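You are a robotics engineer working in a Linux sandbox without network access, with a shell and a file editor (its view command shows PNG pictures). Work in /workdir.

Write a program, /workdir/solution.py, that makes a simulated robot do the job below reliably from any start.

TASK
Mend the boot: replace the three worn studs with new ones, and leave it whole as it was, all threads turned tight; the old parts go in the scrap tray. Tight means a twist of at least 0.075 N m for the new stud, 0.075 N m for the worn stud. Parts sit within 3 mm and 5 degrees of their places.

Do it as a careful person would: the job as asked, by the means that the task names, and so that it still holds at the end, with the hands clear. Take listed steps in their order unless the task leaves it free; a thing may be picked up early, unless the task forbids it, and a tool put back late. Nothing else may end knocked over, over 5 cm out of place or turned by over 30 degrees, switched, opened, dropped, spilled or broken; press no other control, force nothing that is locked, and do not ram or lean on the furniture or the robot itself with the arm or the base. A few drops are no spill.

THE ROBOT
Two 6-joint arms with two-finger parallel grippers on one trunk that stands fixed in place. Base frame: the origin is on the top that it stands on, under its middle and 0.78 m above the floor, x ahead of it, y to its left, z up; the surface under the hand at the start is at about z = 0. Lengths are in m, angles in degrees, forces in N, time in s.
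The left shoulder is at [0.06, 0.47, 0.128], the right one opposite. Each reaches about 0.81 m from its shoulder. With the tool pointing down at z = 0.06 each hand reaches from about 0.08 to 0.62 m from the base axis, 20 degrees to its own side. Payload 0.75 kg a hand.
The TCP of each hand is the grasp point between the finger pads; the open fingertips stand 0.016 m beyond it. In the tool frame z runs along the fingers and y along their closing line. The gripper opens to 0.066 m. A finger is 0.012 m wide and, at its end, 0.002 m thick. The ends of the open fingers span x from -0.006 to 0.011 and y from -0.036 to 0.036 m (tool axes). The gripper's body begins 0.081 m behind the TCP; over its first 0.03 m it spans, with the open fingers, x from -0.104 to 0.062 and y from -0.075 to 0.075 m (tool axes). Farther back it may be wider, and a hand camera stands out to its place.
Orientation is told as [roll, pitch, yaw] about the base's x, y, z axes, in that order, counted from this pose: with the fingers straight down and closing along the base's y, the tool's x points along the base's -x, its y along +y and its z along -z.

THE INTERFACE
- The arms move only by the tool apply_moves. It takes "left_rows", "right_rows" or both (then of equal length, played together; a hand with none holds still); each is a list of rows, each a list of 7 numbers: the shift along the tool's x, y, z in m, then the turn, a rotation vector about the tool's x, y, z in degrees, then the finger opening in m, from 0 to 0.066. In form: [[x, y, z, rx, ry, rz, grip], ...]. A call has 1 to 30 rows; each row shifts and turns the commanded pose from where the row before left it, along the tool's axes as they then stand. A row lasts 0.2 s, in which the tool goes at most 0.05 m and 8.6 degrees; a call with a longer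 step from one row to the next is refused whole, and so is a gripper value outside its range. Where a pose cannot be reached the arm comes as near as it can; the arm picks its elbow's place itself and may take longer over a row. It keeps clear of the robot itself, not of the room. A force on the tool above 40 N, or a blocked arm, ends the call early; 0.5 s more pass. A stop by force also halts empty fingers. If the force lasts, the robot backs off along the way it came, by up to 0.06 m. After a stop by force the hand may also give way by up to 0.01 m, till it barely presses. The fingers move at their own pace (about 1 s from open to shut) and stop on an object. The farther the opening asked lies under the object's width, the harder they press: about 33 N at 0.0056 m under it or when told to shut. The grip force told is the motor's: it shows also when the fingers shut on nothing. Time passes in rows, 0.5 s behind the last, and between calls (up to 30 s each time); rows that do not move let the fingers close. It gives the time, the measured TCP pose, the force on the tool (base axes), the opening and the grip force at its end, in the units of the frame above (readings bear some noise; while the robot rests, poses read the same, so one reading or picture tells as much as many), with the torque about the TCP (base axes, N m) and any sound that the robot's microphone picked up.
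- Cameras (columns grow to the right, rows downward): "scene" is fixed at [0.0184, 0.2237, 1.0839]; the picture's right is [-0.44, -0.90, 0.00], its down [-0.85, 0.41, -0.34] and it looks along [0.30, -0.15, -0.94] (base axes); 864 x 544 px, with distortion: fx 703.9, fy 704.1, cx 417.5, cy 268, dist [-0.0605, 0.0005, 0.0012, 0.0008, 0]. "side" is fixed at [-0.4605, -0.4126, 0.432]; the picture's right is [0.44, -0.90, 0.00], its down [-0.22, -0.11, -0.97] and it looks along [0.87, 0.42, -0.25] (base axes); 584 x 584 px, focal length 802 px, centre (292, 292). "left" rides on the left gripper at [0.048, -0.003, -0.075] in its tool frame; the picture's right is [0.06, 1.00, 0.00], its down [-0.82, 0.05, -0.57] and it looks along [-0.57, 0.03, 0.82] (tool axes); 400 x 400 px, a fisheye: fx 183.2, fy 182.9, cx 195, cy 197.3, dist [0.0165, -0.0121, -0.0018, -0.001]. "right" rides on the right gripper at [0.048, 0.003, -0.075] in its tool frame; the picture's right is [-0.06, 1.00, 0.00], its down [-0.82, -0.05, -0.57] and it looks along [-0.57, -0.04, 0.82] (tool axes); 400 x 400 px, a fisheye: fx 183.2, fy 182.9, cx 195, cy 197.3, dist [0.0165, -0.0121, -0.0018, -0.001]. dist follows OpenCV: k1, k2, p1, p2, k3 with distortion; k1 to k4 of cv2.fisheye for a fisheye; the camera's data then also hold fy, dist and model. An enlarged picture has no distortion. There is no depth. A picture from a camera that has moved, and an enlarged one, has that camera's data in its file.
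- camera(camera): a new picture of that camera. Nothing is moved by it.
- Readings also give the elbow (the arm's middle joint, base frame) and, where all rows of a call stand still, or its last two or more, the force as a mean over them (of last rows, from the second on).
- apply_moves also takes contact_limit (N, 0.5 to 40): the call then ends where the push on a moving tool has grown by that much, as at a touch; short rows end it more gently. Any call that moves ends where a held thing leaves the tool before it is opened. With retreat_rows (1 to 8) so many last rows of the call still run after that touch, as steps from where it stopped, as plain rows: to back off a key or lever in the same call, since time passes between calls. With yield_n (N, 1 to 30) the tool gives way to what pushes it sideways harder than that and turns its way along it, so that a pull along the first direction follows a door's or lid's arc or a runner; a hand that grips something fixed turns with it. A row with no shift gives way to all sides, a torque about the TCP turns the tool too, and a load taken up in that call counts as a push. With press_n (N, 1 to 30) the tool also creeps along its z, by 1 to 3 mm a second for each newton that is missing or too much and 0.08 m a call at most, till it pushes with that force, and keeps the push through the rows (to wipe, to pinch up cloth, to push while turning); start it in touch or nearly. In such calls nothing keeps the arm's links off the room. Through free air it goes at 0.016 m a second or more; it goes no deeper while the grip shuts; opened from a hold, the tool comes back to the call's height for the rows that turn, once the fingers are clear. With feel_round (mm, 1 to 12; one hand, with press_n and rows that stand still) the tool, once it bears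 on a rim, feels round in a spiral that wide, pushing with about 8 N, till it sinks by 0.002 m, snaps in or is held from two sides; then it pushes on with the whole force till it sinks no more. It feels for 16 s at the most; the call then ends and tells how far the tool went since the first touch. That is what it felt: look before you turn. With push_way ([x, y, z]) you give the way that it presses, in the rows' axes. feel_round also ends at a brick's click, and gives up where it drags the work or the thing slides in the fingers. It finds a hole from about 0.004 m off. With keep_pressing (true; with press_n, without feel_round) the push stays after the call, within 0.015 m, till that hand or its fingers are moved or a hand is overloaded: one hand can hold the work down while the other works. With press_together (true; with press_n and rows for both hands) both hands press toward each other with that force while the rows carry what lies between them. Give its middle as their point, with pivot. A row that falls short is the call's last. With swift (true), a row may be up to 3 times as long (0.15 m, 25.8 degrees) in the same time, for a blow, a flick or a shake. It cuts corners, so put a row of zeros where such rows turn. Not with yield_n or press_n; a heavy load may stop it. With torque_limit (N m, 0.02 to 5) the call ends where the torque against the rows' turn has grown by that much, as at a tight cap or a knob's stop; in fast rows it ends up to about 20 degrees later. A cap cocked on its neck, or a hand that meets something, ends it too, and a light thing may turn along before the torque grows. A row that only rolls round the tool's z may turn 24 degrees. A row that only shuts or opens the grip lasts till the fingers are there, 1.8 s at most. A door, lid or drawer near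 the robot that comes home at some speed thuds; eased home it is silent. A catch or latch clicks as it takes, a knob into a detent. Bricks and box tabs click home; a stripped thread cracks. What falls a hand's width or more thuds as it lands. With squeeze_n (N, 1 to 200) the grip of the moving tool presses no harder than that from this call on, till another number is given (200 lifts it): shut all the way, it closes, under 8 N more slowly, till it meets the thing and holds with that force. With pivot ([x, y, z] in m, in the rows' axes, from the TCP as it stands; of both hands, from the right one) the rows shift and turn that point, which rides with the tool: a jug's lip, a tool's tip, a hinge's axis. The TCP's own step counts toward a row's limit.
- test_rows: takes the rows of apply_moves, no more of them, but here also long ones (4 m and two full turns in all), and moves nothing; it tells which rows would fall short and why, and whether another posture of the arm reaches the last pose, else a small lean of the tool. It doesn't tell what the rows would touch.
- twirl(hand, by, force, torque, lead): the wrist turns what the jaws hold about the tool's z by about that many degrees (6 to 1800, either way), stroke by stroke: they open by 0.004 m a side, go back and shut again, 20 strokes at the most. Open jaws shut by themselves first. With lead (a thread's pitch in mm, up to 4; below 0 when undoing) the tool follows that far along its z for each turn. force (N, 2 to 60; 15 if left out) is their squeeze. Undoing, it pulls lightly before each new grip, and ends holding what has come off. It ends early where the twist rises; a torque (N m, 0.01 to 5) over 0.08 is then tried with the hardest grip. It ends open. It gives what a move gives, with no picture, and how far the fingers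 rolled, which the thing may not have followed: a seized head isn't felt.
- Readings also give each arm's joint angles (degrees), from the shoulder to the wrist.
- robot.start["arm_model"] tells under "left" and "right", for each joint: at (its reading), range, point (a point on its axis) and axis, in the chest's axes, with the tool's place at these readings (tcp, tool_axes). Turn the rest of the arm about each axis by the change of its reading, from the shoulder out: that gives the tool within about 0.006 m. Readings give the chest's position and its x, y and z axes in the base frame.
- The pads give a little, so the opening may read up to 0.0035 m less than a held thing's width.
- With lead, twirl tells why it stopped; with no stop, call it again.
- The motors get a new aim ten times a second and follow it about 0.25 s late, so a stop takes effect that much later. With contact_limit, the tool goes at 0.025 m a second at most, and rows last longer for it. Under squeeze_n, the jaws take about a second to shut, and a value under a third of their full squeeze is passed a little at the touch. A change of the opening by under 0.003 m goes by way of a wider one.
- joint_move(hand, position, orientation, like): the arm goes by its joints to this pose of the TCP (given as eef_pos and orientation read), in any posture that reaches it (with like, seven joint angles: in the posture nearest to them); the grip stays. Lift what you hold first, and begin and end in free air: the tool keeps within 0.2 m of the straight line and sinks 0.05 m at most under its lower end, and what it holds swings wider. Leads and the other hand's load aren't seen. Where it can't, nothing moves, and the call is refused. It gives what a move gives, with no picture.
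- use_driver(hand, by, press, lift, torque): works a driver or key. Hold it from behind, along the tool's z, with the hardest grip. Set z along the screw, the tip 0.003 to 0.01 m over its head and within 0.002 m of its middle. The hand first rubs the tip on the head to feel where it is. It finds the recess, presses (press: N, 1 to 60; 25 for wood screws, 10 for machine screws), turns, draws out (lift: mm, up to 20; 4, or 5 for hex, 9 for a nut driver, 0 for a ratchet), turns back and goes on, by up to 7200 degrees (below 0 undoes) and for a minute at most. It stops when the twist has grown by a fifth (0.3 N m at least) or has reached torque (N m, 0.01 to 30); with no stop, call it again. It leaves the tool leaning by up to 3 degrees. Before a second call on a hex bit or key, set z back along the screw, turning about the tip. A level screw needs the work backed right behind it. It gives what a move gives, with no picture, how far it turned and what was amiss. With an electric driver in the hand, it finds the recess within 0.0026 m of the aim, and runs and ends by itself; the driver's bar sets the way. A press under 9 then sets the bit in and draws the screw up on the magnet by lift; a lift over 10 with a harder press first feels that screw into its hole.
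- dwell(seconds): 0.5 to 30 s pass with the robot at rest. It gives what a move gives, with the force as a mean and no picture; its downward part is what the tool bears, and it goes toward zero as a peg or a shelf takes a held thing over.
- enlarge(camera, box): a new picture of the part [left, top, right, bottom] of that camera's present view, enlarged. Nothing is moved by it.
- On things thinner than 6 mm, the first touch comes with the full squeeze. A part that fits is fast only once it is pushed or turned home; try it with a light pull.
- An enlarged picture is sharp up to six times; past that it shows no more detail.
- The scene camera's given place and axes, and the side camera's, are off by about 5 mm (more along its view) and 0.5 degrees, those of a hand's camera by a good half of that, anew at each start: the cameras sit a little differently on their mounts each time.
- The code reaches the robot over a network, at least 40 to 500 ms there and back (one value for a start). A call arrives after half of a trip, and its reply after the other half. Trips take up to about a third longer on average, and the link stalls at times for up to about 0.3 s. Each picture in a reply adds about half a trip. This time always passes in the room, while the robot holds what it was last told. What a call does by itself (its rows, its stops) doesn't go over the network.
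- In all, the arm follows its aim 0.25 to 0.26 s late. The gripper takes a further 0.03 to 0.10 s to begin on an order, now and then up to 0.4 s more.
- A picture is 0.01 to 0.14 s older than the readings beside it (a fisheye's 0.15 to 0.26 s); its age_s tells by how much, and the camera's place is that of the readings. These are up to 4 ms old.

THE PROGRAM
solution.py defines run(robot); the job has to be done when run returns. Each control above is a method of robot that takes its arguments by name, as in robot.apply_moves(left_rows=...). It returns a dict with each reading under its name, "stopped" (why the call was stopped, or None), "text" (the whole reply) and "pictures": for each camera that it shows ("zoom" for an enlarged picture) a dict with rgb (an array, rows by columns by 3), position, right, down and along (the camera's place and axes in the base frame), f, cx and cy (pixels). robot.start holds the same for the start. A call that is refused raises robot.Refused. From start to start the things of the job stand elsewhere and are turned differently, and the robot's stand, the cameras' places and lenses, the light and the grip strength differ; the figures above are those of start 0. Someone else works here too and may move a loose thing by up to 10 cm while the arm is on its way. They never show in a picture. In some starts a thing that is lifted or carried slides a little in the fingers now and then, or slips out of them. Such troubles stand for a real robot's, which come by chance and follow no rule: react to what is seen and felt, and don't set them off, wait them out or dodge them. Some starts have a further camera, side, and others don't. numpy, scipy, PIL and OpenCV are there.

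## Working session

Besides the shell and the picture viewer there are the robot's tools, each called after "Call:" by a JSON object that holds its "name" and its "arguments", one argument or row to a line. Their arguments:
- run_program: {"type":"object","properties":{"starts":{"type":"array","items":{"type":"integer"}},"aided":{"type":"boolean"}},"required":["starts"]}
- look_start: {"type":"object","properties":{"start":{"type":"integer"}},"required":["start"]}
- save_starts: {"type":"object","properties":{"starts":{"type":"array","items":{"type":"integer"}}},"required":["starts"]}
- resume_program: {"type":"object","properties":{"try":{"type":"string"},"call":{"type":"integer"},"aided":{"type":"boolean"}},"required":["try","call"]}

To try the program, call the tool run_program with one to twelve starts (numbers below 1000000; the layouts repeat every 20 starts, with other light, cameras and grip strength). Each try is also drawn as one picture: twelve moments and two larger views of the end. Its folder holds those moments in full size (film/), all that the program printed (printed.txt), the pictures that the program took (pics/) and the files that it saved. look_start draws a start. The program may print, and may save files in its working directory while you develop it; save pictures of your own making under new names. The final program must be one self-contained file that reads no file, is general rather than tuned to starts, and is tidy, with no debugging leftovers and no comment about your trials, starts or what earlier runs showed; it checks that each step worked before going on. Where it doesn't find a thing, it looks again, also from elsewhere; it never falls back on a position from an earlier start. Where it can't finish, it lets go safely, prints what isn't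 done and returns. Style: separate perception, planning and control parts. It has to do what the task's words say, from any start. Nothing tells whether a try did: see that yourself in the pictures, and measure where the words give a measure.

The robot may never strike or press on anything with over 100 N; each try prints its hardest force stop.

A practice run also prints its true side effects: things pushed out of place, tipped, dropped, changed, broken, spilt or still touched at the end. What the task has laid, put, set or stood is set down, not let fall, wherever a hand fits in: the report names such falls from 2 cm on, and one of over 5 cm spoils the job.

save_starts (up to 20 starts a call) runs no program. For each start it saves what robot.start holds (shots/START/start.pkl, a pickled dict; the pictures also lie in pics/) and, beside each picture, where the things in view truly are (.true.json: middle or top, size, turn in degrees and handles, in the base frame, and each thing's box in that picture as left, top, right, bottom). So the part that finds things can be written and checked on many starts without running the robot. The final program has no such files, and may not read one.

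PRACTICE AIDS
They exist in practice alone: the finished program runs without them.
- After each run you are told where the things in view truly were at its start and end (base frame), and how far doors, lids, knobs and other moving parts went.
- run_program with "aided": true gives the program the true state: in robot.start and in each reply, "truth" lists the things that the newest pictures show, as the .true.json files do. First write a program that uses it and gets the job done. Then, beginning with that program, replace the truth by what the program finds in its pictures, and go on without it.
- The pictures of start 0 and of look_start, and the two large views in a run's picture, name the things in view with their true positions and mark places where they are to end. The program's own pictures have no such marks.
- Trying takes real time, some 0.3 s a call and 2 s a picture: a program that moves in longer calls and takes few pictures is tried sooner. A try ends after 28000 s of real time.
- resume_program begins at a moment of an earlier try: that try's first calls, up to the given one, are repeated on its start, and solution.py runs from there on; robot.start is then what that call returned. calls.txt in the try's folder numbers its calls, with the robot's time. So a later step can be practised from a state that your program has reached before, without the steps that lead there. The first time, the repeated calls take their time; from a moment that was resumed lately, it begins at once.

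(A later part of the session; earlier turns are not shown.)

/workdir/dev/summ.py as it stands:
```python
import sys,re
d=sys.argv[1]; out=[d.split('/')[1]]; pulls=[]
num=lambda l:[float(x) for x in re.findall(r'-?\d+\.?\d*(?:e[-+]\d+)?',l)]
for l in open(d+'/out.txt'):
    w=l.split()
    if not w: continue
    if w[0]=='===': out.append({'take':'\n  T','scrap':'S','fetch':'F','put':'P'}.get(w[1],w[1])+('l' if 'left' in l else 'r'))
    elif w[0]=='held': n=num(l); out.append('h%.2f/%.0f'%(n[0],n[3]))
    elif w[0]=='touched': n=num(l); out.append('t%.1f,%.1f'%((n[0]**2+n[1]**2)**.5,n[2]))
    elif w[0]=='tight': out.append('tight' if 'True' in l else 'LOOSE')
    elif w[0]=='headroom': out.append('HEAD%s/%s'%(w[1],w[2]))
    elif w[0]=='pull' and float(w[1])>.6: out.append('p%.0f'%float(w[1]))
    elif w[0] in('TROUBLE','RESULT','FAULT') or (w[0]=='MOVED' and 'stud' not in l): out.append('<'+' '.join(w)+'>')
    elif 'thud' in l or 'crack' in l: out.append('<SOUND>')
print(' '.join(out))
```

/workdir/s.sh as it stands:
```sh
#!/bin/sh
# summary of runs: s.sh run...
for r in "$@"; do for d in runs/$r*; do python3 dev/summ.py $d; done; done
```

Call:
{"name": "run_program", "arguments": {
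  "starts": [410,400,418,516,519],
  "aided": true
}}

```text
start 410: the program ran to its end; ended at 1265 s after 706 calls; force stops 0; side effects: none; picture: runs/025_start410/film.png
truly, at the start (base frame, m): new stud middle [0.405, 0.085, 0.148], turned 180.0 degrees; new stud middle [0.255, 0.14, 0.032], turned 180.0 degrees; new stud middle [0.255, 0.093, 0.032], turned 180.0 degrees; new stud middle [0.35, -0.041, 0.148], turned 180.0 degrees; new stud middle [0.412, -0.101, 0.148], turned 180.0 degrees; new stud middle [0.255, 0.046, 0.032], turned 180.0 degrees; worn stud middle [0.36, 0.085, 0.145], turned 180.0 degrees; worn stud middle [0.414, -0.041, 0.145], turned 180.0 degrees; worn stud middle [0.352, -0.101, 0.145], turned 180.0 degrees; scrap tray top [0.268, -0.14, 0.016], turned 180.0 degrees; black football boot middle [0.383, -0.021, 0.078], turned 180.0 degrees; scrap tray middle [0.268, -0.14, 0.023], turned 180.0 degrees; iron last middle [0.33, -0.02, 0.051], turned 180.0 degrees; loafer middle [0.36, -0.37, 0.042], turned 0.0 degrees; sponge middle [0.29, 0.35, 0.016]; spray bottle trigger middle [0.616, 0.313, 0.225], turned to -0.0 degrees (shut 0.0, open 20.0)
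truly, at the end (base frame, m): new stud middle [0.404, 0.083, 0.148], turned 180.0 degrees; new stud middle [0.359, 0.083, 0.148], turned -138.0 degrees; new stud middle [0.412, -0.043, 0.148], turned -169.0 degrees; new stud middle [0.348, -0.043, 0.148], turned 180.0 degrees; new stud middle [0.41, -0.103, 0.148], turned 180.0 degrees; new stud middle [0.35, -0.103, 0.148], turned -154.0 degrees; worn stud middle [0.253, -0.098, 0.024], turned 19.0 degrees; worn stud middle [0.258, -0.141, 0.026], turned -91.0 degrees; worn stud middle [0.252, -0.187, 0.024], turned -12.0 degrees; scrap tray top [0.266, -0.142, 0.016], turned 180.0 degrees; loafer middle [0.36, -0.49, 0.042], turned 0.0 degrees; loafer middle [0.36, -0.37, 0.042], turned 0.0 degrees; sponge middle [0.29, 0.35, 0.016]; nail brush middle [0.45, 0.35, 0.017], turned 10.0 degrees; microfibre cloth middle [0.37, 0.62, 0.006]; spray bottle trigger middle [0.616, 0.313, 0.225], turned to -0.0 degrees (shut 0.0, open 20.0)
truly, parts that move: spray bottle trigger turns from 0 (shut) to 20 (open) degrees: -0 at the start, -0 to -0 on the way, -0 at the end
Looking over the bench again: the studs are not where they were
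Looking over the bench again: the right hand met something
Looking over the bench again: the right hand met something
Looking over the bench again: the right hand met something
Looking over the bench again: the left hand met something
Looking over the bench again: the studs are not where they were
Looking over the bench again: the left hand met something
The boot is mended.

start 400: the program ran to its end; ended at 1177 s after 667 calls; force stops 0; side effects: none; picture: runs/025_start400/film.png
truly, at the start (base frame, m): new stud middle [0.405, 0.035, 0.148], turned 180.0 degrees; new stud middle [0.255, 0.09, 0.032], turned 180.0 degrees; new stud middle [0.255, 0.043, 0.032], turned 180.0 degrees; new stud middle [0.35, -0.091, 0.148], turned 180.0 degrees; new stud middle [0.412, -0.151, 0.148], turned 180.0 degrees; new stud middle [0.255, -0.004, 0.032], turned 180.0 degrees; worn stud middle [0.36, 0.035, 0.145], turned 180.0 degrees; worn stud middle [0.414, -0.091, 0.145], turned 180.0 degrees; worn stud middle [0.352, -0.151, 0.145], turned 180.0 degrees; scrap tray top [0.268, -0.19, 0.016], turned 180.0 degrees; black football boot middle [0.383, -0.071, 0.078], turned 180.0 degrees; scrap tray middle [0.268, -0.19, 0.023], turned 180.0 degrees; microfibre cloth middle [0.37, 0.57, 0.006]; iron last middle [0.33, -0.07, 0.051], turned 180.0 degrees; sponge middle [0.29, 0.3, 0.016]; nail brush middle [0.45, 0.3, 0.017], turned 10.0 degrees
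truly, at the end (base frame, m): new stud middle [0.405, 0.035, 0.148], turned 180.0 degrees; new stud middle [0.36, 0.035, 0.148], turned -155.0 degrees; new stud middle [0.352, -0.151, 0.148], turned -97.0 degrees; new stud middle [0.35, -0.091, 0.148], turned 180.0 degrees; new stud middle [0.412, -0.151, 0.148], turned 180.0 degrees; new stud middle [0.414, -0.091, 0.148], turned 142.0 degrees; worn stud middle [0.267, -0.202, 0.024], turned -67.0 degrees; worn stud middle [0.248, -0.224, 0.024], turned -68.0 degrees; worn stud middle [0.258, -0.18, 0.026], turned -65.0 degrees; scrap tray top [0.269, -0.19, 0.016], turned 180.0 degrees; loafer middle [0.36, -0.42, 0.042], turned 0.0 degrees; loafer middle [0.36, -0.54, 0.042], turned 0.0 degrees; microfibre cloth middle [0.37, 0.57, 0.006]; sponge middle [0.29, 0.3, 0.016]; nail brush middle [0.45, 0.3, 0.017], turned 10.0 degrees; spray bottle trigger middle [0.616, 0.262, 0.225], turned to -0.0 degrees (shut 0.0, open 20.0)
truly, parts that move: spray bottle trigger turns from 0 (shut) to 20 (open) degrees: -0 at the start, -0 to -0 on the way, -0 at the end
Looking over the bench again: the studs are not where they were
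Looking over the bench again: the right hand met something
Looking over the bench again: the right hand met something
Looking over the bench again: the right hand met something
Looking over the bench again: the left hand met something
Looking over the bench again: the left hand met something
The boot is mended.

start 418: the program ran to its end; ended at 321 s after 167 calls; force stops 0; side effects: none; picture: runs/025_start418/film.png
truly, at the start (base frame, m): new stud middle [0.405, 0.135, 0.148], turned 180.0 degrees; new stud middle [0.255, 0.19, 0.032], turned 180.0 degrees; new stud middle [0.255, 0.143, 0.032], turned 180.0 degrees; new stud middle [0.35, 0.009, 0.148], turned 180.0 degrees; new stud middle [0.412, -0.051, 0.148], turned 180.0 degrees; new stud middle [0.255, 0.096, 0.032], turned 180.0 degrees; worn stud middle [0.36, 0.135, 0.145], turned 180.0 degrees; worn stud middle [0.414, 0.009, 0.145], turned 180.0 degrees; worn stud middle [0.352, -0.051, 0.145], turned 180.0 degrees; scrap tray top [0.268, -0.09, 0.016], turned 180.0 degrees; black football boot middle [0.383, 0.029, 0.078], turned 180.0 degrees; loafer middle [0.36, -0.44, 0.042], turned 0.0 degrees; iron last middle [0.33, 0.03, 0.051], turned 180.0 degrees; loafer middle [0.36, -0.32, 0.042], turned 0.0 degrees; scrap tray middle [0.268, -0.09, 0.023], turned 180.0 degrees; sponge middle [0.29, 0.4, 0.016]
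truly, at the end (base frame, m): new stud middle [0.404, 0.135, 0.148], turned 180.0 degrees; new stud middle [0.255, 0.19, 0.032], turned -180.0 degrees; new stud middle [0.255, 0.143, 0.032], turned -180.0 degrees; new stud middle [0.35, 0.009, 0.148], turned -180.0 degrees; new stud middle [0.412, -0.051, 0.148], turned -180.0 degrees; new stud middle [0.255, 0.096, 0.032], turned -180.0 degrees; worn stud middle [0.359, 0.135, 0.151], turned 178.0 degrees; worn stud middle [0.414, 0.009, 0.145], turned 180.0 degrees; worn stud middle [0.352, -0.051, 0.145], turned -180.0 degrees; scrap tray top [0.268, -0.09, 0.016], turned -180.0 degrees; loafer middle [0.36, -0.44, 0.042], turned 0.0 degrees; sponge middle [0.29, 0.4, 0.016]; loafer middle [0.36, -0.32, 0.042], turned 0.0 degrees; spray bottle trigger middle [0.616, 0.363, 0.225], turned to -0.0 degrees (shut 0.0, open 20.0); nail brush middle [0.45, 0.4, 0.017], turned 10.0 degrees; microfibre cloth middle [0.37, 0.67, 0.006]
truly, parts that move: spray bottle trigger turns from 0 (shut) to 20 (open) degrees: -0 at the start, -0 to -0 on the way, -0 at the end
Looking over the bench again: the left hand met something
Looking over the bench again: the studs are not where they were
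Looking over the bench again: the studs are not where they were
Looking over the bench again: the studs are not where they were
Looking over the bench again: the studs are not where they were
Looking over the bench again: the studs are not where they were
Looking over the bench again: the studs are not where they were
Looking over the bench again: a stud slipped out of the fingers
Looking over the bench again: the studs are not where they were
Looking over the bench again: the studs are not where they were
Not done: 3 new studs are not in the boot and tight; 3 worn studs are not in the tray

start 516: the program ran to its end; ended at 1061 s after 597 calls; force stops 0; side effects: none; picture: runs/025_start516/film.png
truly, at the start (base frame, m): new stud middle [0.405, 0.235, 0.148], turned 180.0 degrees; new stud middle [0.255, 0.29, 0.032], turned 180.0 degrees; new stud middle [0.255, 0.243, 0.032], turned 180.0 degrees; new stud middle [0.35, 0.109, 0.148], turned 180.0 degrees; new stud middle [0.412, 0.049, 0.148], turned 180.0 degrees; new stud middle [0.255, 0.196, 0.032], turned 180.0 degrees; worn stud middle [0.36, 0.235, 0.145], turned 180.0 degrees; worn stud middle [0.414, 0.109, 0.145], turned 180.0 degrees; worn stud middle [0.352, 0.049, 0.145], turned 180.0 degrees; scrap tray top [0.268, 0.01, 0.016], turned 180.0 degrees; black football boot middle [0.383, 0.129, 0.078], turned 180.0 degrees; loafer middle [0.36, -0.34, 0.042], turned 0.0 degrees; iron last middle [0.33, 0.13, 0.051], turned 180.0 degrees; sponge middle [0.29, 0.5, 0.016]; spray bottle trigger middle [0.616, 0.463, 0.225], turned to -0.0 degrees (shut 0.0, open 20.0); nail brush middle [0.45, 0.5, 0.017], turned 10.0 degrees
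truly, at the end (base frame, m): new stud middle [0.405, 0.235, 0.148], turned -180.0 degrees; new stud middle [0.352, 0.049, 0.148], turned -140.0 degrees; new stud middle [0.414, 0.109, 0.148], turned 95.0 degrees; new stud middle [0.35, 0.109, 0.148], turned -180.0 degrees; new stud middle [0.412, 0.049, 0.148], turned -180.0 degrees; new stud middle [0.36, 0.235, 0.148], turned 117.0 degrees; worn stud middle [0.261, -0.021, 0.026], turned -8.0 degrees; worn stud middle [0.261, 0.032, 0.026], turned -36.0 degrees; worn stud middle [0.27, 0.007, 0.026], turned -67.0 degrees; scrap tray top [0.269, 0.009, 0.016], turned -180.0 degrees; sponge middle [0.29, 0.5, 0.016]; loafer middle [0.36, -0.34, 0.042], turned 0.0 degrees; spray bottle trigger middle [0.616, 0.463, 0.225], turned to -0.0 degrees (shut 0.0, open 20.0); nail brush middle [0.45, 0.5, 0.017], turned 10.0 degrees; loafer middle [0.36, -0.22, 0.042], turned 0.0 degrees; black football boot middle [0.384, 0.129, 0.078], turned -180.0 degrees
truly, parts that move: spray bottle trigger turns from 0 (shut) to 20 (open) degrees: -0 at the start, -0 to -0 on the way, -0 at the end; right drawer of the bench slides from 0 (shut) to 360 (open) mm: 0 at the start, 0 to 0 on the way, 0 at the end
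Looking over the bench again: the studs are not where they were
Looking over the bench again: the left hand met something
Looking over the bench again: the left hand met something
Looking over the bench again: the left hand met something
Looking over the bench again: the left hand met something
The boot is mended.

start 519: the program ran to its end; ended at 1424 s after 700 calls; force stops 0; side effects: none; picture: runs/025_start519/film.png
truly, at the start (base frame, m): new stud middle [0.405, 0.185, 0.148], turned 180.0 degrees; new stud middle [0.255, 0.24, 0.032], turned 180.0 degrees; new stud middle [0.255, 0.193, 0.032], turned 180.0 degrees; new stud middle [0.35, 0.059, 0.148], turned 180.0 degrees; new stud middle [0.412, -0.001, 0.148], turned 180.0 degrees; new stud middle [0.255, 0.146, 0.032], turned 180.0 degrees; worn stud middle [0.36, 0.185, 0.145], turned 180.0 degrees; worn stud middle [0.414, 0.059, 0.145], turned 180.0 degrees; worn stud middle [0.352, -0.001, 0.145], turned 180.0 degrees; scrap tray top [0.268, -0.04, 0.016], turned 180.0 degrees; black football boot middle [0.383, 0.079, 0.078], turned 180.0 degrees; loafer middle [0.36, -0.39, 0.042], turned 0.0 degrees; iron last middle [0.33, 0.08, 0.051], turned 180.0 degrees; loafer middle [0.36, -0.27, 0.042], turned 0.0 degrees; sponge middle [0.29, 0.45, 0.016]; scrap tray middle [0.268, -0.04, 0.023], turned 180.0 degrees
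truly, at the end (base frame, m): new stud middle [0.404, 0.185, 0.148], turned -180.0 degrees; new stud middle [0.359, 0.185, 0.148], turned -129.0 degrees; new stud middle [0.352, -0.001, 0.148], turned 65.0 degrees; new stud middle [0.35, 0.059, 0.148], turned -180.0 degrees; new stud middle [0.412, -0.001, 0.148], turned -180.0 degrees; new stud middle [0.414, 0.059, 0.148], turned 106.0 degrees; worn stud middle [0.247, -0.049, 0.024], turned 64.0 degrees; worn stud middle [0.26, -0.023, 0.026], turned 113.0 degrees; worn stud middle [0.269, -0.074, 0.024], turned -51.0 degrees; scrap tray top [0.268, -0.04, 0.016], turned -180.0 degrees; sponge middle [0.29, 0.45, 0.016]; loafer middle [0.36, -0.39, 0.042], turned 0.0 degrees; spray bottle trigger middle [0.616, 0.413, 0.225], turned to -0.0 degrees (shut 0.0, open 20.0); nail brush middle [0.45, 0.45, 0.017], turned 10.0 degrees; loafer middle [0.36, -0.27, 0.042], turned 0.0 degrees; microfibre cloth middle [0.37, 0.72, 0.006]
truly, parts that move: spray bottle trigger turns from 0 (shut) to 20 (open) degrees: -0 at the start, -0 to -0 on the way, -0 at the end; middle drawer of the bench slides from 0 (shut) to 360 (open) mm: 0 at the start, 0 to 0 on the way, 0 at the end
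Looking over the bench again: the studs are not where they were
Looking over the bench again: the left hand met something
Looking over the bench again: the left hand met something
Looking over the bench again: the left hand met something
Looking over the bench again: the left hand met something
Looking over the bench again: the left hand met something
The boot is mended.
```

```bash
cd /workdir; sh s.sh 025 | sed -e 's/ h0[.0-9/]*//g; s/TROUBLE the [a-z]* hand met something/X/g'
```

```text
025_start400 <FAULT ('stops', 'board', 'tray')> <FAULT shift [-54.9 5.9 0. ]> 
  Tr <TROUBLE the studs are not where they were> 
  Tr p1 p2 <FAULT tray [88. 18.8 0. ]> Sr <X> Sr Fr Pr <X> Pr t0.4,-1.4 tight 
  Tr p1 p4 Sr Fr Pr t1.2,-1.8 tight 
  Tr <X> 
  Tr p2 p4 Sr Fl Pl t0.2,-0.9 <X> <X> tight <RESULT []>
025_start410 <FAULT ('stops', 'board', 'tray')> <FAULT shift [87.4 34.8 0. ]> 
  Tr <TROUBLE the studs are not where they were> 
  Tr p2 <FAULT tray [57.8 69. 0. ]> Sr Fr Pr <X> Pr t0.9,-1.3 <X> tight 
  Tr p5 Sr Fr Pr t0.3,-2.1 <X> <MOVED iron last [-2. -2. 0.] 180 #473> tight 
  Tl <X> 
  Tl p4 Sl <MOVED scrap tray [-2. -2. 0.] 180 #580> Fl Pl <TROUBLE the studs are not where they were> Pl t0.2,-0.9 <X> tight <RESULT []>
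025_start418 <FAULT ('stops', 'board', 'tray')> <FAULT shift [41.3 20.6 0. ]> 
  Tl <X> 
  Tl <TROUBLE the studs are not where they were> 
  Tl <TROUBLE the studs are not where they were> 
  Tl <TROUBLE the studs are not where they were> 
  Tl <TROUBLE the studs are not where they were> 
  Tl <TROUBLE the studs are not where they were> 
  Tl <TROUBLE the studs are not where they were> 
  Tr <TROUBLE a stud slipped out of the fingers> 
  Tl <TROUBLE the studs are not where they were> 
  Tl <TROUBLE the studs are not where they were> <RESULT ['3 new studs are not in the boot and tight', '3 worn studs are not in the tray']>
025_start516 <FAULT ('stops', 'board', 'tray')> <FAULT shift [98. 9. 0.]> 
  Tl <TROUBLE the studs are not where they were> 
  Tl p4 <FAULT tray [ 45.8 -77.5 0. ]> Sl Fl Pl t1.1,-0.1 t0.7,-0.3 <X> tight 
  Tl <X> 
  Tl <X> <X> 
  Tl p1 p6 Sl Fl Pl t0.6,-1.0 tight 
  Tl p4 Sl Fl Pl t0.8,-1.1 tight <RESULT []>
025_start519 <FAULT ('stops', 'board', 'tray')> <FAULT shift [70.1 3.3 0. ]> 
  Tl <TROUBLE the studs are not where they were> 
  Tl p4 <FAULT tray [38.8 81.2 0. ]> Sl <X> Sl Fl Pl t0.4,1.5 <X> Pl <X> Pl t0.5,-3.0 tight 
  Tl p1 p4 Sl Fl Pl t0.9,-0.7 tight 
  Tl <X> 
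  Tr p2 Sr Fl Pl t0.2,1.3 <X> tight <RESULT []>
```

```bash
cd /workdir && ls && wc -l src/*.py && cat build.sh && cat s.sh v.sh
```

```text
__pycache__
build.sh
dev
mk.sh
o.sh
old
pics
runs
s.sh
shots
solution.py
src
start0
tools
v.sh
  101 src/1_geometry.py
  423 src/2_perception.py
  305 src/3_estimation.py
  153 src/4_planning.py
  254 src/5_control.py
  214 src/6_looking.py
  377 src/7_job.py
  102 src/dev.py
 1929 total
#!/bin/sh
# usage: build.sh dev|final [out]
cd /workdir
out=${2:-solution.py}
if [ "$1" = final ]; then cat src/[0-9]_*.py | grep -v '#DEV' > $out; else cat src/[0-9]_*.py src/dev.py > $out; fi
python3 -m py_compile $out && wc -l $out
#!/bin/sh
# summary of runs: s.sh run...
for r in "$@"; do for d in runs/$r*; do python3 dev/summ.py $d; done; done
#!/bin/sh
# compact view: v.sh run from to
sed -n "${2},${3}p" runs/$1/out.txt | sed -e "s/stopped in row \([0-9]*\) ([a-z ]*): \(the [a-z]*\).\{0,45\}/STOP\1 \2 /; s/{'squeeze_n': \([0-9]*\)}/sq\1/; s/{'\([a-z]\)[a-z_]*': \([0-9.]*\)}/\1\2/; s/[][(),']//g; s/  */ /g; s/ lean / L/"
```

```bash
cd /workdir && cat src/1_geometry.py src/2_*.py
```

```text
"""Mend a football boot: change its worn studs for new ones and put the old ones in the scrap tray.

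Parts: geometry, perception (pictures -> things), estimation (things and arms in one frame),
planning (which hand, how it is held), control (moves and wrist strokes), and the job itself.
Lengths are in m and angles in degrees, except where a name or a comment says mm.
"""
import itertools
from dataclasses import dataclass, field

import cv2
import numpy as np
from scipy.ndimage import map_coordinates
from scipy.spatial.transform import Rotation


# ======================================================================================
# Geometry
# ======================================================================================

MM = 1e-3
RAD = np.pi / 180
UP = np.array([0.0, 0.0, 1.0])
POINT_DOWN = np.diag([-1.0, 1.0, -1.0])     # the tool's axes at orientation zero


class Trouble(Exception):
    """A step that could not be done; the text says which."""


def norm(v):
    return np.linalg.norm(v, axis=-1)


def unit(v):
    return v / np.maximum(norm(v), 1e-12)[..., None]


def skew(v):
    return np.array([[0, -v[2], v[1]], [v[2], 0, -v[0]], [-v[1], v[0], 0]])


def turn(vector):
    """Rotation matrix of a rotation vector in degrees."""
    angle = np.sqrt(np.dot(vector, vector)) + 1e-12
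    k = skew(np.asarray(vector) / angle)
    return np.eye(3) + np.sin(angle * RAD) * k + (1 - np.cos(angle * RAD)) * k @ k


def turn_vector(matrix):
    return Rotation.from_matrix(matrix).as_rotvec() / RAD


def turn_between(a, b):
    """The shortest rotation vector that takes direction a to direction b."""
    axis = np.cross(a, b)
    return unit(axis) * np.arctan2(norm(axis), np.dot(a, b)) / RAD


def wrap(angle, period=360):
    return (angle + period / 2) % period - period / 2


def orthonormal(columns):
    u, _, vt = np.linalg.svd(np.column_stack(columns).astype(float))
    return u @ vt


def level(xy, z):
    """Points given by x and y, at the height z."""
    xy = np.asarray(xy, float)[..., :2]
    return np.concatenate([xy, np.full(xy.shape[:-1] + (1,), z)], -1)


@dataclass
class Pose:
    p: np.ndarray
    R: np.ndarray

    def __matmul__(self, other):
        if isinstance(other, Pose):
            return Pose(self.p + self.R @ other.p, self.R @ other.R)
        return self.p + np.asarray(other) @ self.R.T

    def inverse(self):
        return Pose(-self.R.T @ self.p, self.R.T)

    def shifted(self, by):
        return Pose(self.p + by, self.R)

    @staticmethod
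    def about(point, vector):
        """A turn about an axis through the point."""
        R = turn(vector)
        return Pose(point - R @ point, R)


def read_tool(reading, side):
    angles = Rotation.from_euler("xyz", reading[side + "_orientation"], degrees=True)
    return Pose(np.array(reading[side + "_eef_pos"], float), angles.as_matrix() @ POINT_DOWN)


# ======================================================================================
# Perception
# ======================================================================================

# The parts, in mm. A stud's origin lies on its axis, on the face that seats.
HEX_RADIUS, HEX_HEIGHT, SHANK_LENGTH, PITCH = 9.6, 9.6, 6.0, 1.0
CAPS = {"new": (7.8, 5.3, 7.8), "worn": (7.75, 6.8, 2.0)}      # lower radius, upper radius, height
BOSS_RADIUS, INSERT_RADIUS = 9.85, 4.75
# Edges of the left or right finger, from its pad: the tip, and the two that run back from it.
FINGER_EDGES = [((8.43, 0, 16.5), (-1.16, 0, 16.6)), ((-1.16, 0, 16.6), (-8.28, 2.03, -3.5)),
                ((8.43, 2.7, 16.5), (12.07, 10.8, -1.5))]
# Colours, by the logarithms of red over green and of green over blue.
COLOURS = {"red": lambda rg, gb: (rg - gb > 0.27) & (gb > -0.2),
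           "blue": lambda rg, gb: (rg + gb < -0.27) & (gb < -0.1),
           "yellow": lambda rg, gb: (gb > 0.58) & (abs(rg - 0.25) < 0.3)}
# Colour, and the ranges of width and length.
THINGS = {"sole": ("red", (0.05, 0.16), (0.18, 0.40)), "rack": ("blue", (0.025, 0.07), (0.08, 0.22)),
          "tray": ("yellow", (0.06, 0.115), (0.09, 0.155))}


class View:
    """A picture with the pose of its camera, by default the pose that came with it."""

    def __init__(self, picture, pose=None):
        self.picture = picture
        self.rgb = picture["rgb"]
        self.size = np.array(self.rgb.shape[1::-1])
        self.focal = np.array([picture["f"], picture.get("fy", picture["f"])])
        self.centre = np.array([picture["cx"], picture["cy"]]) - 0.5
        self.pose = pose or Pose(np.array(picture["position"], float),
                                 orthonormal([picture[k] for k in ("right", "down", "along")]))

    def pixels(self, points):
        d = (points - self.pose.p) @ self.pose.R
        k = self.picture.get("dist")
        if self.picture.get("model") == "fisheye":
            t = np.arctan2(norm(d[..., :2]), d[..., 2])
            q = unit(d[..., :2]) * (t * np.polyval([*k[3::-1], 1], t * t))[..., None]
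        else:
            q = d[..., :2] / np.maximum(d[..., 2:], 1e-6)
            if k is not None:
                x, y = np.moveaxis(np.clip(q, -1.5, 1.5), -1, 0)
                r2 = x * x + y * y
                q = q * np.polyval([k[4], k[1], k[0], 1], r2)[..., None] + np.stack(
                    [2 * k[2] * x * y + k[3] * (r2 + 2 * x * x), k[2] * (r2 + 2 * y * y) + 2 * k[3] * x * y], -1)
        return q * self.focal + self.centre

    def shows(self, points, margin=2):
        u = self.pixels(points)
        ahead = unit(points - self.pose.p) @ self.pose.R[:, 2] > 0.42
        return ahead & (u > margin).all(-1) & (u < self.size - 1 - margin).all(-1)

    def colours(self, points):
        u = self.pixels(points).astype(np.float32)
        return cv2.remap(self.rgb, u[..., 0], u[..., 1], cv2.INTER_CUBIC, borderMode=cv2.BORDER_REPLICATE)

    def box(self, points, margin):
        """The part of the picture to enlarge so that it holds the points with a margin round them."""
        points = np.atleast_2d(points)
        u = self.pixels(points)
        half = np.ptp(u, axis=0) / 2 + self.focal * margin / norm(points - self.pose.p).min()
        half = np.clip(half, self.size.min() / 12, self.size / 2)
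        middle = np.clip((u.min(0) + u.max(0)) / 2, half, self.size - half)
        return [int(v) for v in (*(middle - half), *(middle + half))]


def meet_level(origin, direction, z):
    return origin + direction * (z - origin[2]) / direction[..., 2:]


# ---- Coloured things -----------------------------------------------------------------

def colour_ratios(rgb):
    red, green, blue = np.log(np.moveaxis(rgb, -1, 0) + 4.0)
    return red - green, green - blue


class TopView:
    """A picture redrawn as a map of the level plane through a point."""

    def __init__(self, view, middle, half, step=0.002):
        self.step, self.z = step, middle[2]
        self.origin = middle[:2] - half
        n = int(2 * half / step) + 1
        points = self.points(np.stack(np.meshgrid(np.arange(n), np.arange(n)), -1))
        self.seen = view.shows(points)
        self.rgb = view.colours(points)

    def points(self, cells):
        return level(self.origin + np.asarray(cells) * self.step, self.z)

    def cells(self, points):
        return (np.asarray(points)[..., :2] - self.origin) / self.step

    def mask(self, colour):
        rgb = cv2.GaussianBlur(self.rgb, (0, 0), 0.7)
        return (COLOURS[colour](*colour_ratios(rgb)) & (rgb.max(-1) > 25) & self.seen).astype(np.uint8)

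    def blobs(self, colour, width, length):
        """Outlines of that colour whose width and length lie in these ranges."""
        mask = cv2.morphologyEx(self.mask(colour), cv2.MORPH_CLOSE, np.ones((3, 3), np.uint8))
        mask = cv2.morphologyEx(mask, cv2.MORPH_OPEN, np.ones((3, 3), np.uint8))
        outlines, _ = cv2.findContours(mask, cv2.RETR_EXTERNAL, cv2.CHAIN_APPROX_NONE)
        found = []
        for outline in outlines:
            box = cv2.minAreaRect(outline)
            short, long = np.sort(box[1]) * self.step
            if width[0] < short < width[1] and length[0] < long < length[1] \
                    and cv2.contourArea(outline) > 0.55 * box[1][0] * box[1][1]:
                found.append(Blob(self.points(cv2.convexHull(outline)[:, 0]), self.points(cv2.boxPoints(box))))
        return found


@dataclass
class Blob:
    outline: np.ndarray
    corners: np.ndarray

    @property
    def middle(self):
        return self.corners.mean(0)

    def depth_of(self, points):
        """How far the points lie inside the outline, seen from above (below zero: outside)."""
        outline = (self.outline[:, :2] / MM).astype(np.float32)
        return np.array([cv2.pointPolygonTest(outline, (float(x), float(y)), True)
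                         for x, y in np.atleast_2d(points)[:, :2] / MM]) * MM


def find_thing(view, name, near):
    """The outline of the sole, the rack or the tray that lies nearest to a point, in that point's plane."""
    return min(TopView(view, near, 0.4).blobs(*THINGS[name]), key=lambda blob: norm(blob.middle - near), default=None)


def free_spots(view, tray):
    """Points well inside the tray, each with its distance to the nearest thing that lies there."""
    top = TopView(view, tray.middle, 0.07)
    room = cv2.distanceTransform(top.mask("yellow"), cv2.DIST_L2, 3) * top.step
    cells = np.array(list(itertools.product(range(0, len(room), 5), repeat=2)))
    cells = cells[tray.depth_of(top.points(cells)) > 0.027]
    return [(top.points(cell), room[cell[1], cell[0]]) for cell in cells]


# ---- Studs and sockets, by their outlines --------------------------------------------

def circle(radius, z, count, start=0.0):
    a = start + np.arange(count) * 2 * np.pi / count
    return (np.stack([radius * np.cos(a), radius * np.sin(a), np.full(count, float(z))], 1),
            np.stack([-np.sin(a), np.cos(a), 0 * a], 1))


def line(a, b, count):
    a, b = np.asarray(a, float), np.asarray(b, float)
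    return a + (b - a) * (np.arange(count)[:, None] + 0.5) / count, np.tile(unit(b - a), (count, 1))


def hidden_by_cone(points, eye, r0, z0, r1, z1, sides):
    """Which points a many-sided cone stump hides from the eye."""
    a = (np.arange(sides) + 0.5) * 2 * np.pi / sides
    inner = np.cos(np.pi / sides)
    slope = (r0 - r1) * inner / (z1 - z0)
    normals = np.vstack([np.stack([np.cos(a), np.sin(a), np.full(sides, slope)], 1), UP, -UP])
    offsets = np.r_[np.full(sides, r0 * inner + slope * z0), z1, -z0]
    rate = unit(eye - points) @ normals.T
    t = (offsets - points @ normals.T) / np.where(abs(rate) < 1e-9, 1e-9, rate)
    return np.where(rate < 0, t, 0).max(1).clip(0) < np.where(rate >= 0, t, 1e9).min(1)


def edges_of(kind, eye, on_boss):
    """Points and tangents of the edges that an eye sees of a stud or socket, in its own frame, in mm."""
    parts = [circle(BOSS_RADIUS, 0, 40)] if on_boss else []
    if kind == "socket":
        parts.append(circle(INSERT_RADIUS, 0, 40))
        return tuple(np.vstack(column) for column in zip(*parts))
    r0, r1, height = CAPS[kind]
    top = HEX_HEIGHT + height
    corners, _ = circle(HEX_RADIUS, HEX_HEIGHT, 6)
    down = -HEX_HEIGHT * UP
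    for a, b in zip(corners, np.roll(corners, 1, 0)):
        parts += [line(a, b, 8), line(a, a + down, 6), line(a + down, b + down, 6)]
    parts.append(circle(r1, top, 32))
    grazing = (r0 - (r0 - r1) / height * (eye[2] - HEX_HEIGHT)) / max(norm(eye[:2]), 1e-9)
    if abs(grazing) < 0.97:
        for a in np.arctan2(eye[1], eye[0]) + np.arccos(grazing) * np.array([1, -1]):
            out = np.array([np.cos(a), np.sin(a), 0])
            parts.append(line(r0 * out + HEX_HEIGHT * UP, r1 * out + top * UP, max(2, int(height))))
    points, tangents = (np.vstack(column) for column in zip(*parts))
    hidden = (hidden_by_cone(points, eye, HEX_RADIUS - 0.1, 0, HEX_RADIUS - 0.1, HEX_HEIGHT - 0.05, 6)
              | hidden_by_cone(points, eye, r0 - 0.1, HEX_HEIGHT - 0.1, r1 - 0.1, top - 0.05, 24))
    return points[~hidden], tangents[~hidden]


def height_of(kind):
    return (HEX_HEIGHT + CAPS[kind][2]) * MM


def mark_of(kind):
    """The point of a stud or socket whose bearing the pictures give best, from its seat."""
    return UP * (HEX_HEIGHT + CAPS[kind][2] / 2) * MM if kind in CAPS else 0 * UP


def pixels_per_mm(view, point):
    across = unit(np.cross(point - view.pose.p, view.pose.R[:, 1]))
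    return norm(view.pixels(point + across * MM) - view.pixels(point))


class Patch:
    """The surroundings of a point, redrawn as if the camera looked right at it, with their edges."""

    def __init__(self, view, point, half_mm, scale):
        self.eye, self.scale = view.pose.p, scale                 # scale: pixels per mm
        self.distance = norm(point - self.eye)
        z = unit(point - self.eye)
        x = unit(np.cross(view.pose.R[:, 1], z))
        self.axes = np.column_stack([x, np.cross(z, x), z])
        self.focal, self.half = scale * self.distance / MM, int(half_mm * scale)
        self.grain = scale / pixels_per_mm(view, point)           # size of a picture's pixel here
        steps = np.arange(-self.half, self.half + 1)
        points = self.eye + self.ray(np.stack(np.meshgrid(steps, steps), -1))
        self.rgb, seen = view.colours(points), view.shows(points)
        smooth = cv2.GaussianBlur(np.sqrt(self.rgb.astype(np.float32) + 8), (0, 0), max(0.8, 0.5 * self.grain))
        gx, gy = (cv2.Sobel(smooth, -1, *order) / 8 * seen[..., None] for order in ((1, 0), (0, 1)))
        self.tensor = [(gx * gx).sum(2), (gx * gy).sum(2), (gy * gy).sum(2)]
        contrast = np.sqrt(self.tensor[0] + self.tensor[2])[seen]
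        self.faint = (np.percentile(contrast, 75) if seen.any() else 1) + 1e-3
        self.maps = {}

    def ray(self, offset):
        """Direction of the pixel that lies so far from the middle."""
        offset = np.asarray(offset) / self.focal
        return unit(np.concatenate([offset, np.ones_like(offset[..., :1])], -1)) @ self.axes.T

    def offsets(self, points):
        d = (points - self.eye) @ self.axes
        return self.focal * d[..., :2] / d[..., 2:]

    def draw(self, pose, points, tangents):
        """Edge points (mm, in the pose's frame) as places and normals in the patch, and which were kept."""
        u = self.offsets(pose @ (points * MM))
        along = self.offsets(pose @ ((points + 0.1 * tangents) * MM)) - u
        kept = norm(along) > 0.025 * self.scale
        return u[kept], unit(along[kept])[:, ::-1] * [-1, 1], kept

    def agreement(self, tensor, normal):
        """Near 1 where a clear edge has this normal, below 0 where one runs across it."""
        xx, xy, yy = tensor
        across = xx * normal[..., 0] ** 2 + 2 * xy * normal[..., 0] * normal[..., 1] + yy * normal[..., 1] ** 2
        contrast = np.sqrt(xx + yy)
        return (2 * across - xx - yy) / (contrast + 1e-6) / (contrast + self.faint)

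    def sample(self, u):
        return [map_coordinates(t, [u[..., 1] + self.half, u[..., 0] + self.half], order=1) for t in self.tensor]

    def search(self, u, normals, reach):
        """The mean agreement of an outline, for each shift of up to so many pixels."""
        total = np.zeros((2 * reach + 1, 2 * reach + 1), np.float32)
        bins = np.round(np.arctan2(normals[:, 1], normals[:, 0]) / np.pi * 12).astype(int) % 12
        for (x, y), k in zip(np.round(u).astype(int) + self.half, bins):
            if k not in self.maps:
                a = k * np.pi / 12
                self.maps[k] = self.agreement(self.tensor, np.array([np.cos(a), np.sin(a)])).astype(np.float32)
            if min(x, y) >= reach and max(x, y) + reach <= 2 * self.half:
                total += self.maps[k][y - reach:y + reach + 1, x - reach:x + reach + 1]
        return total / len(u)

    def nearest_edges(self, u, normals, reach):
        """For each point, how far along its normal the best edge lies, and how good that is."""
        steps = np.linspace(-reach, reach, int(4 * reach) * 2 + 1)
        tensor = self.sample(u[:, None] + steps[None, :, None] * normals[:, None])
        agree = self.agreement(tensor, normals[:, None])
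        height = np.sqrt(tensor[0] + tensor[2]) * np.clip(agree, 0, 1)
        ridge = (height[:, 1:-1] > height[:, :-2]) & (height[:, 1:-1] >= height[:, 2:])
        merit = np.where(ridge, agree[:, 1:-1] * np.exp(-0.5 * (steps[1:-1] / reach) ** 2), 0)
        best = merit.argmax(1) + 1
        a, b, c = (height[np.arange(len(u)), best + k] for k in (-1, 0, 1))
        fine = np.clip(0.5 * (a - c) / np.minimum(a - 2 * b + c, -1e-9), -1, 1)
        return steps[best] + (steps[1] - steps[0]) * fine, merit.max(1).clip(0)


def peaks(scores, least, apart, count):
    """The best separate maxima of a search, as (score, shift)."""
    rows, columns = np.nonzero((scores >= cv2.dilate(scores, np.ones((apart, apart)))) & (scores > least))
    best = np.argsort(-scores[rows, columns])[:count]
    return [(scores[rows[k], columns[k]], np.array([columns[k], rows[k]]) - len(scores) // 2) for k in best]


@dataclass
class Sighting:
    kind: str
    pose: Pose          # of the seat, at the distance that the outline's size gives
    score: float

    @property
    def mark(self):
        return self.pose @ mark_of(self.kind)

    @property
    def yaw(self):
        return np.arctan2(self.pose.R[1, 0], self.pose.R[0, 0]) / RAD % 60


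def locate(view, guess, kind, on_boss, window_mm, spins=(0,), size_spread=0.015, tilt_spread=0.05):
    """Fit the outline of a stud or socket near a guessed pose, first trying it at each of the spins."""
    mark = mark_of(kind)
    native = pixels_per_mm(view, guess @ mark)
    patch = Patch(view, guess @ mark, 22 + window_mm, float(np.clip(1.5 * native, 2.5, 6)))

    def outline(pose):
        points, tangents = edges_of(kind, pose.inverse() @ patch.eye / MM, on_boss)
        u, normals, kept = patch.draw(pose, points, tangents)
        return u, normals, points[kept] * MM

    starts = []
    for spin in spins:
        pose = guess @ Pose.about(mark, spin * UP)
        scores = patch.search(*outline(pose)[:2], int(window_mm * patch.scale))
        starts += [(score, shift, pose.R) for score, shift in peaks(scores, -1, 3, 1)]
    _, shift, R = max(starts, key=lambda start: start[0])

    state = np.r_[shift, np.zeros(4)]           # shift in the patch, growth, turn about its own axes
    noise = max(0.2, 0.25 / native) * patch.scale
    prior = np.r_[0.01, 0.01, (noise / np.array([size_spread, tilt_spread, tilt_spread, 8])) ** 2]

    def pose_of(x):
        axes = R @ turn(x[3:])
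        return Pose(patch.eye + patch.ray(x[:2]) * patch.distance / (1 + x[2]) - axes @ mark, axes)

    for step in range(6):
        pose = pose_of(state)
        u, normals, points = outline(pose)
        reach = max(0.9, 0.9 / native) if step < 3 else max(0.6, 0.7 / native)
        gap, quality = patch.nearest_edges(u, normals, reach * patch.scale)
        slopes = np.column_stack([((patch.offsets(pose_of(state + 0.01 * e) @ points) - u) * normals).sum(1) / 0.01
                                  for e in np.eye(6)])
        change = np.zeros(6)
        for _ in range(4):
            weight = quality / (1 + ((gap - slopes @ change) / noise) ** 2)
            change = np.linalg.solve(slopes.T @ (slopes * weight[:, None]) + np.diag(prior),
                                     slopes.T @ (weight * gap) - prior * state * [0, 0, 1, 1, 1, 0])
        state = state + change
    u, normals, _ = outline(pose_of(state))
    score = float(patch.agreement(patch.sample(u), normals).mean())
    debug_patch(patch, u, "%s %.2f s%.3f" % (kind, score, state[2]))  #DEV
    return Sighting(kind, pose_of(state), score)


ANY_SPIN = tuple(np.arange(0, 60, 10.0))


def candidates(view, guess, kind, on_boss, window_mm, spins=(0,), count=5):
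    """Roughly where such a thing may be within a wide window, as (score, direction from the camera)."""
    patch = Patch(view, guess @ mark_of(kind), 20 + window_mm, 1.5)
    scores = []
    for spin in spins:
        pose = Pose(guess.p, guess.R @ turn(spin * UP))
        u, normals, _ = patch.draw(pose, *edges_of(kind, pose.inverse() @ patch.eye / MM, on_boss))
        scores.append(patch.search(u, normals, int(1.5 * window_mm)))
    return [(score, patch.ray(shift)) for score, shift in peaks(np.max(scores, 0), 0.15, 13, count)]


def looks_worn(view, sighting):
    """Worn studs are brown all over, new ones are bare metal."""
    top = np.vstack([circle(radius, HEX_HEIGHT + 2, 24)[0] for radius in (2, 3.5, 5, 6.5, 7.5)]) * MM
    hue, saturation, _ = cv2.cvtColor(view.colours((sighting.pose @ top)[None]).astype(np.float32) / 255,
                                      cv2.COLOR_RGB2HSV)[0].T
    return np.mean((hue > 12) & (hue < 55) & (saturation > 0.2)) > 0.52


def merit(view, fit):
    return fit.score + 0.3 * (fit.kind == "socket" or looks_worn(view, fit) == (fit.kind == "worn"))


def kind_at(view, seat, rise):
    """What stands at a seat of the boot: a new or a worn stud, or nothing but the socket. None if unclear."""
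    fits = [locate(view, Pose(seat + rise, np.eye(3)), kind, False, 6, ANY_SPIN) for kind in CAPS]
    best = max(fits + [locate(view, Pose(seat, np.eye(3)), "socket", True, 6)], key=lambda fit: merit(view, fit))
    return best.kind if best.score > 0.3 else None


def scan(view, blob, kinds, on_boss, least=0.38):
    """All studs of these kinds that stand within a blob."""
    z, eye = blob.middle[2], view.pose.p
    low, high = blob.outline.min(0), blob.outline.max(0)
    tiles = [np.array([x, y, z]) for x in np.arange(low[0] + 0.03, high[0] + 0.03, 0.06)
             for y in np.arange(low[1] + 0.03, high[1] + 0.03, 0.06)]
    rough = [(score, meet_level(eye, ray, z + mark_of(kind)[2]) - mark_of(kind))
             for tile in tiles if blob.depth_of(tile)[0] > -0.045 for kind in kinds
             for score, ray in candidates(view, Pose(tile, np.eye(3)), kind, on_boss, 38, ANY_SPIN, 3)]
    tried, found = [], []
    for score, seat in sorted(rough, key=lambda r: -r[0]):
        if score < 0.7 * least or blob.depth_of(seat)[0] < -0.006 or not view.shows(seat, 15) \
                or any(norm(seat - other) < 0.008 for other in tried):
            continue
        tried.append(seat)
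        fits = [locate(view, Pose(seat, np.eye(3)), kind, on_boss, 6, ANY_SPIN, 0.06) for kind in kinds]
        found.append(max(fits, key=lambda fit: merit(view, fit)))
    kept = []
    for fit in sorted(found, key=lambda f: -f.score):
        place = meet_level(eye, fit.pose.p - eye, z)
        if fit.score > least and all(norm(place - other) > 0.02 for other, _ in kept):
            kept.append((place, fit))
    return [fit for _, fit in kept]


def locate_finger(view, opening, sign):
    """Where a finger shows in a view posed in the tool's frame: (its point, its direction, score)."""
    parts = [line(a, b, 14) for a, b in FINGER_EDGES]
    points, tangents = (np.vstack(column) * [1, sign, 1] for column in zip(*parts))
    pad = Pose(np.array([0, sign * opening / 2, 0]), np.eye(3))
    middle = pad @ (points.mean(0) * MM)
    patch = Patch(view, middle, 34, 4)
    u, normals, _ = patch.draw(pad, points, tangents)
    score, shift = peaks(patch.search(u, normals, 44), -1, 3, 1)[0]
    for _ in range(3):
        moved = pad.shifted(patch.eye + patch.ray(shift) * patch.distance - middle)
        u, normals, _ = patch.draw(moved, points, tangents)
        gap, quality = patch.nearest_edges(u, normals, 3.0)
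        weight = quality / (1 + gap ** 2)
        shift = shift + np.linalg.lstsq(normals * weight[:, None], gap * weight, rcond=None)[0]
    debug_patch(patch, u, "finger %.2f" % score)  #DEV
    return middle, patch.ray(shift), score
```

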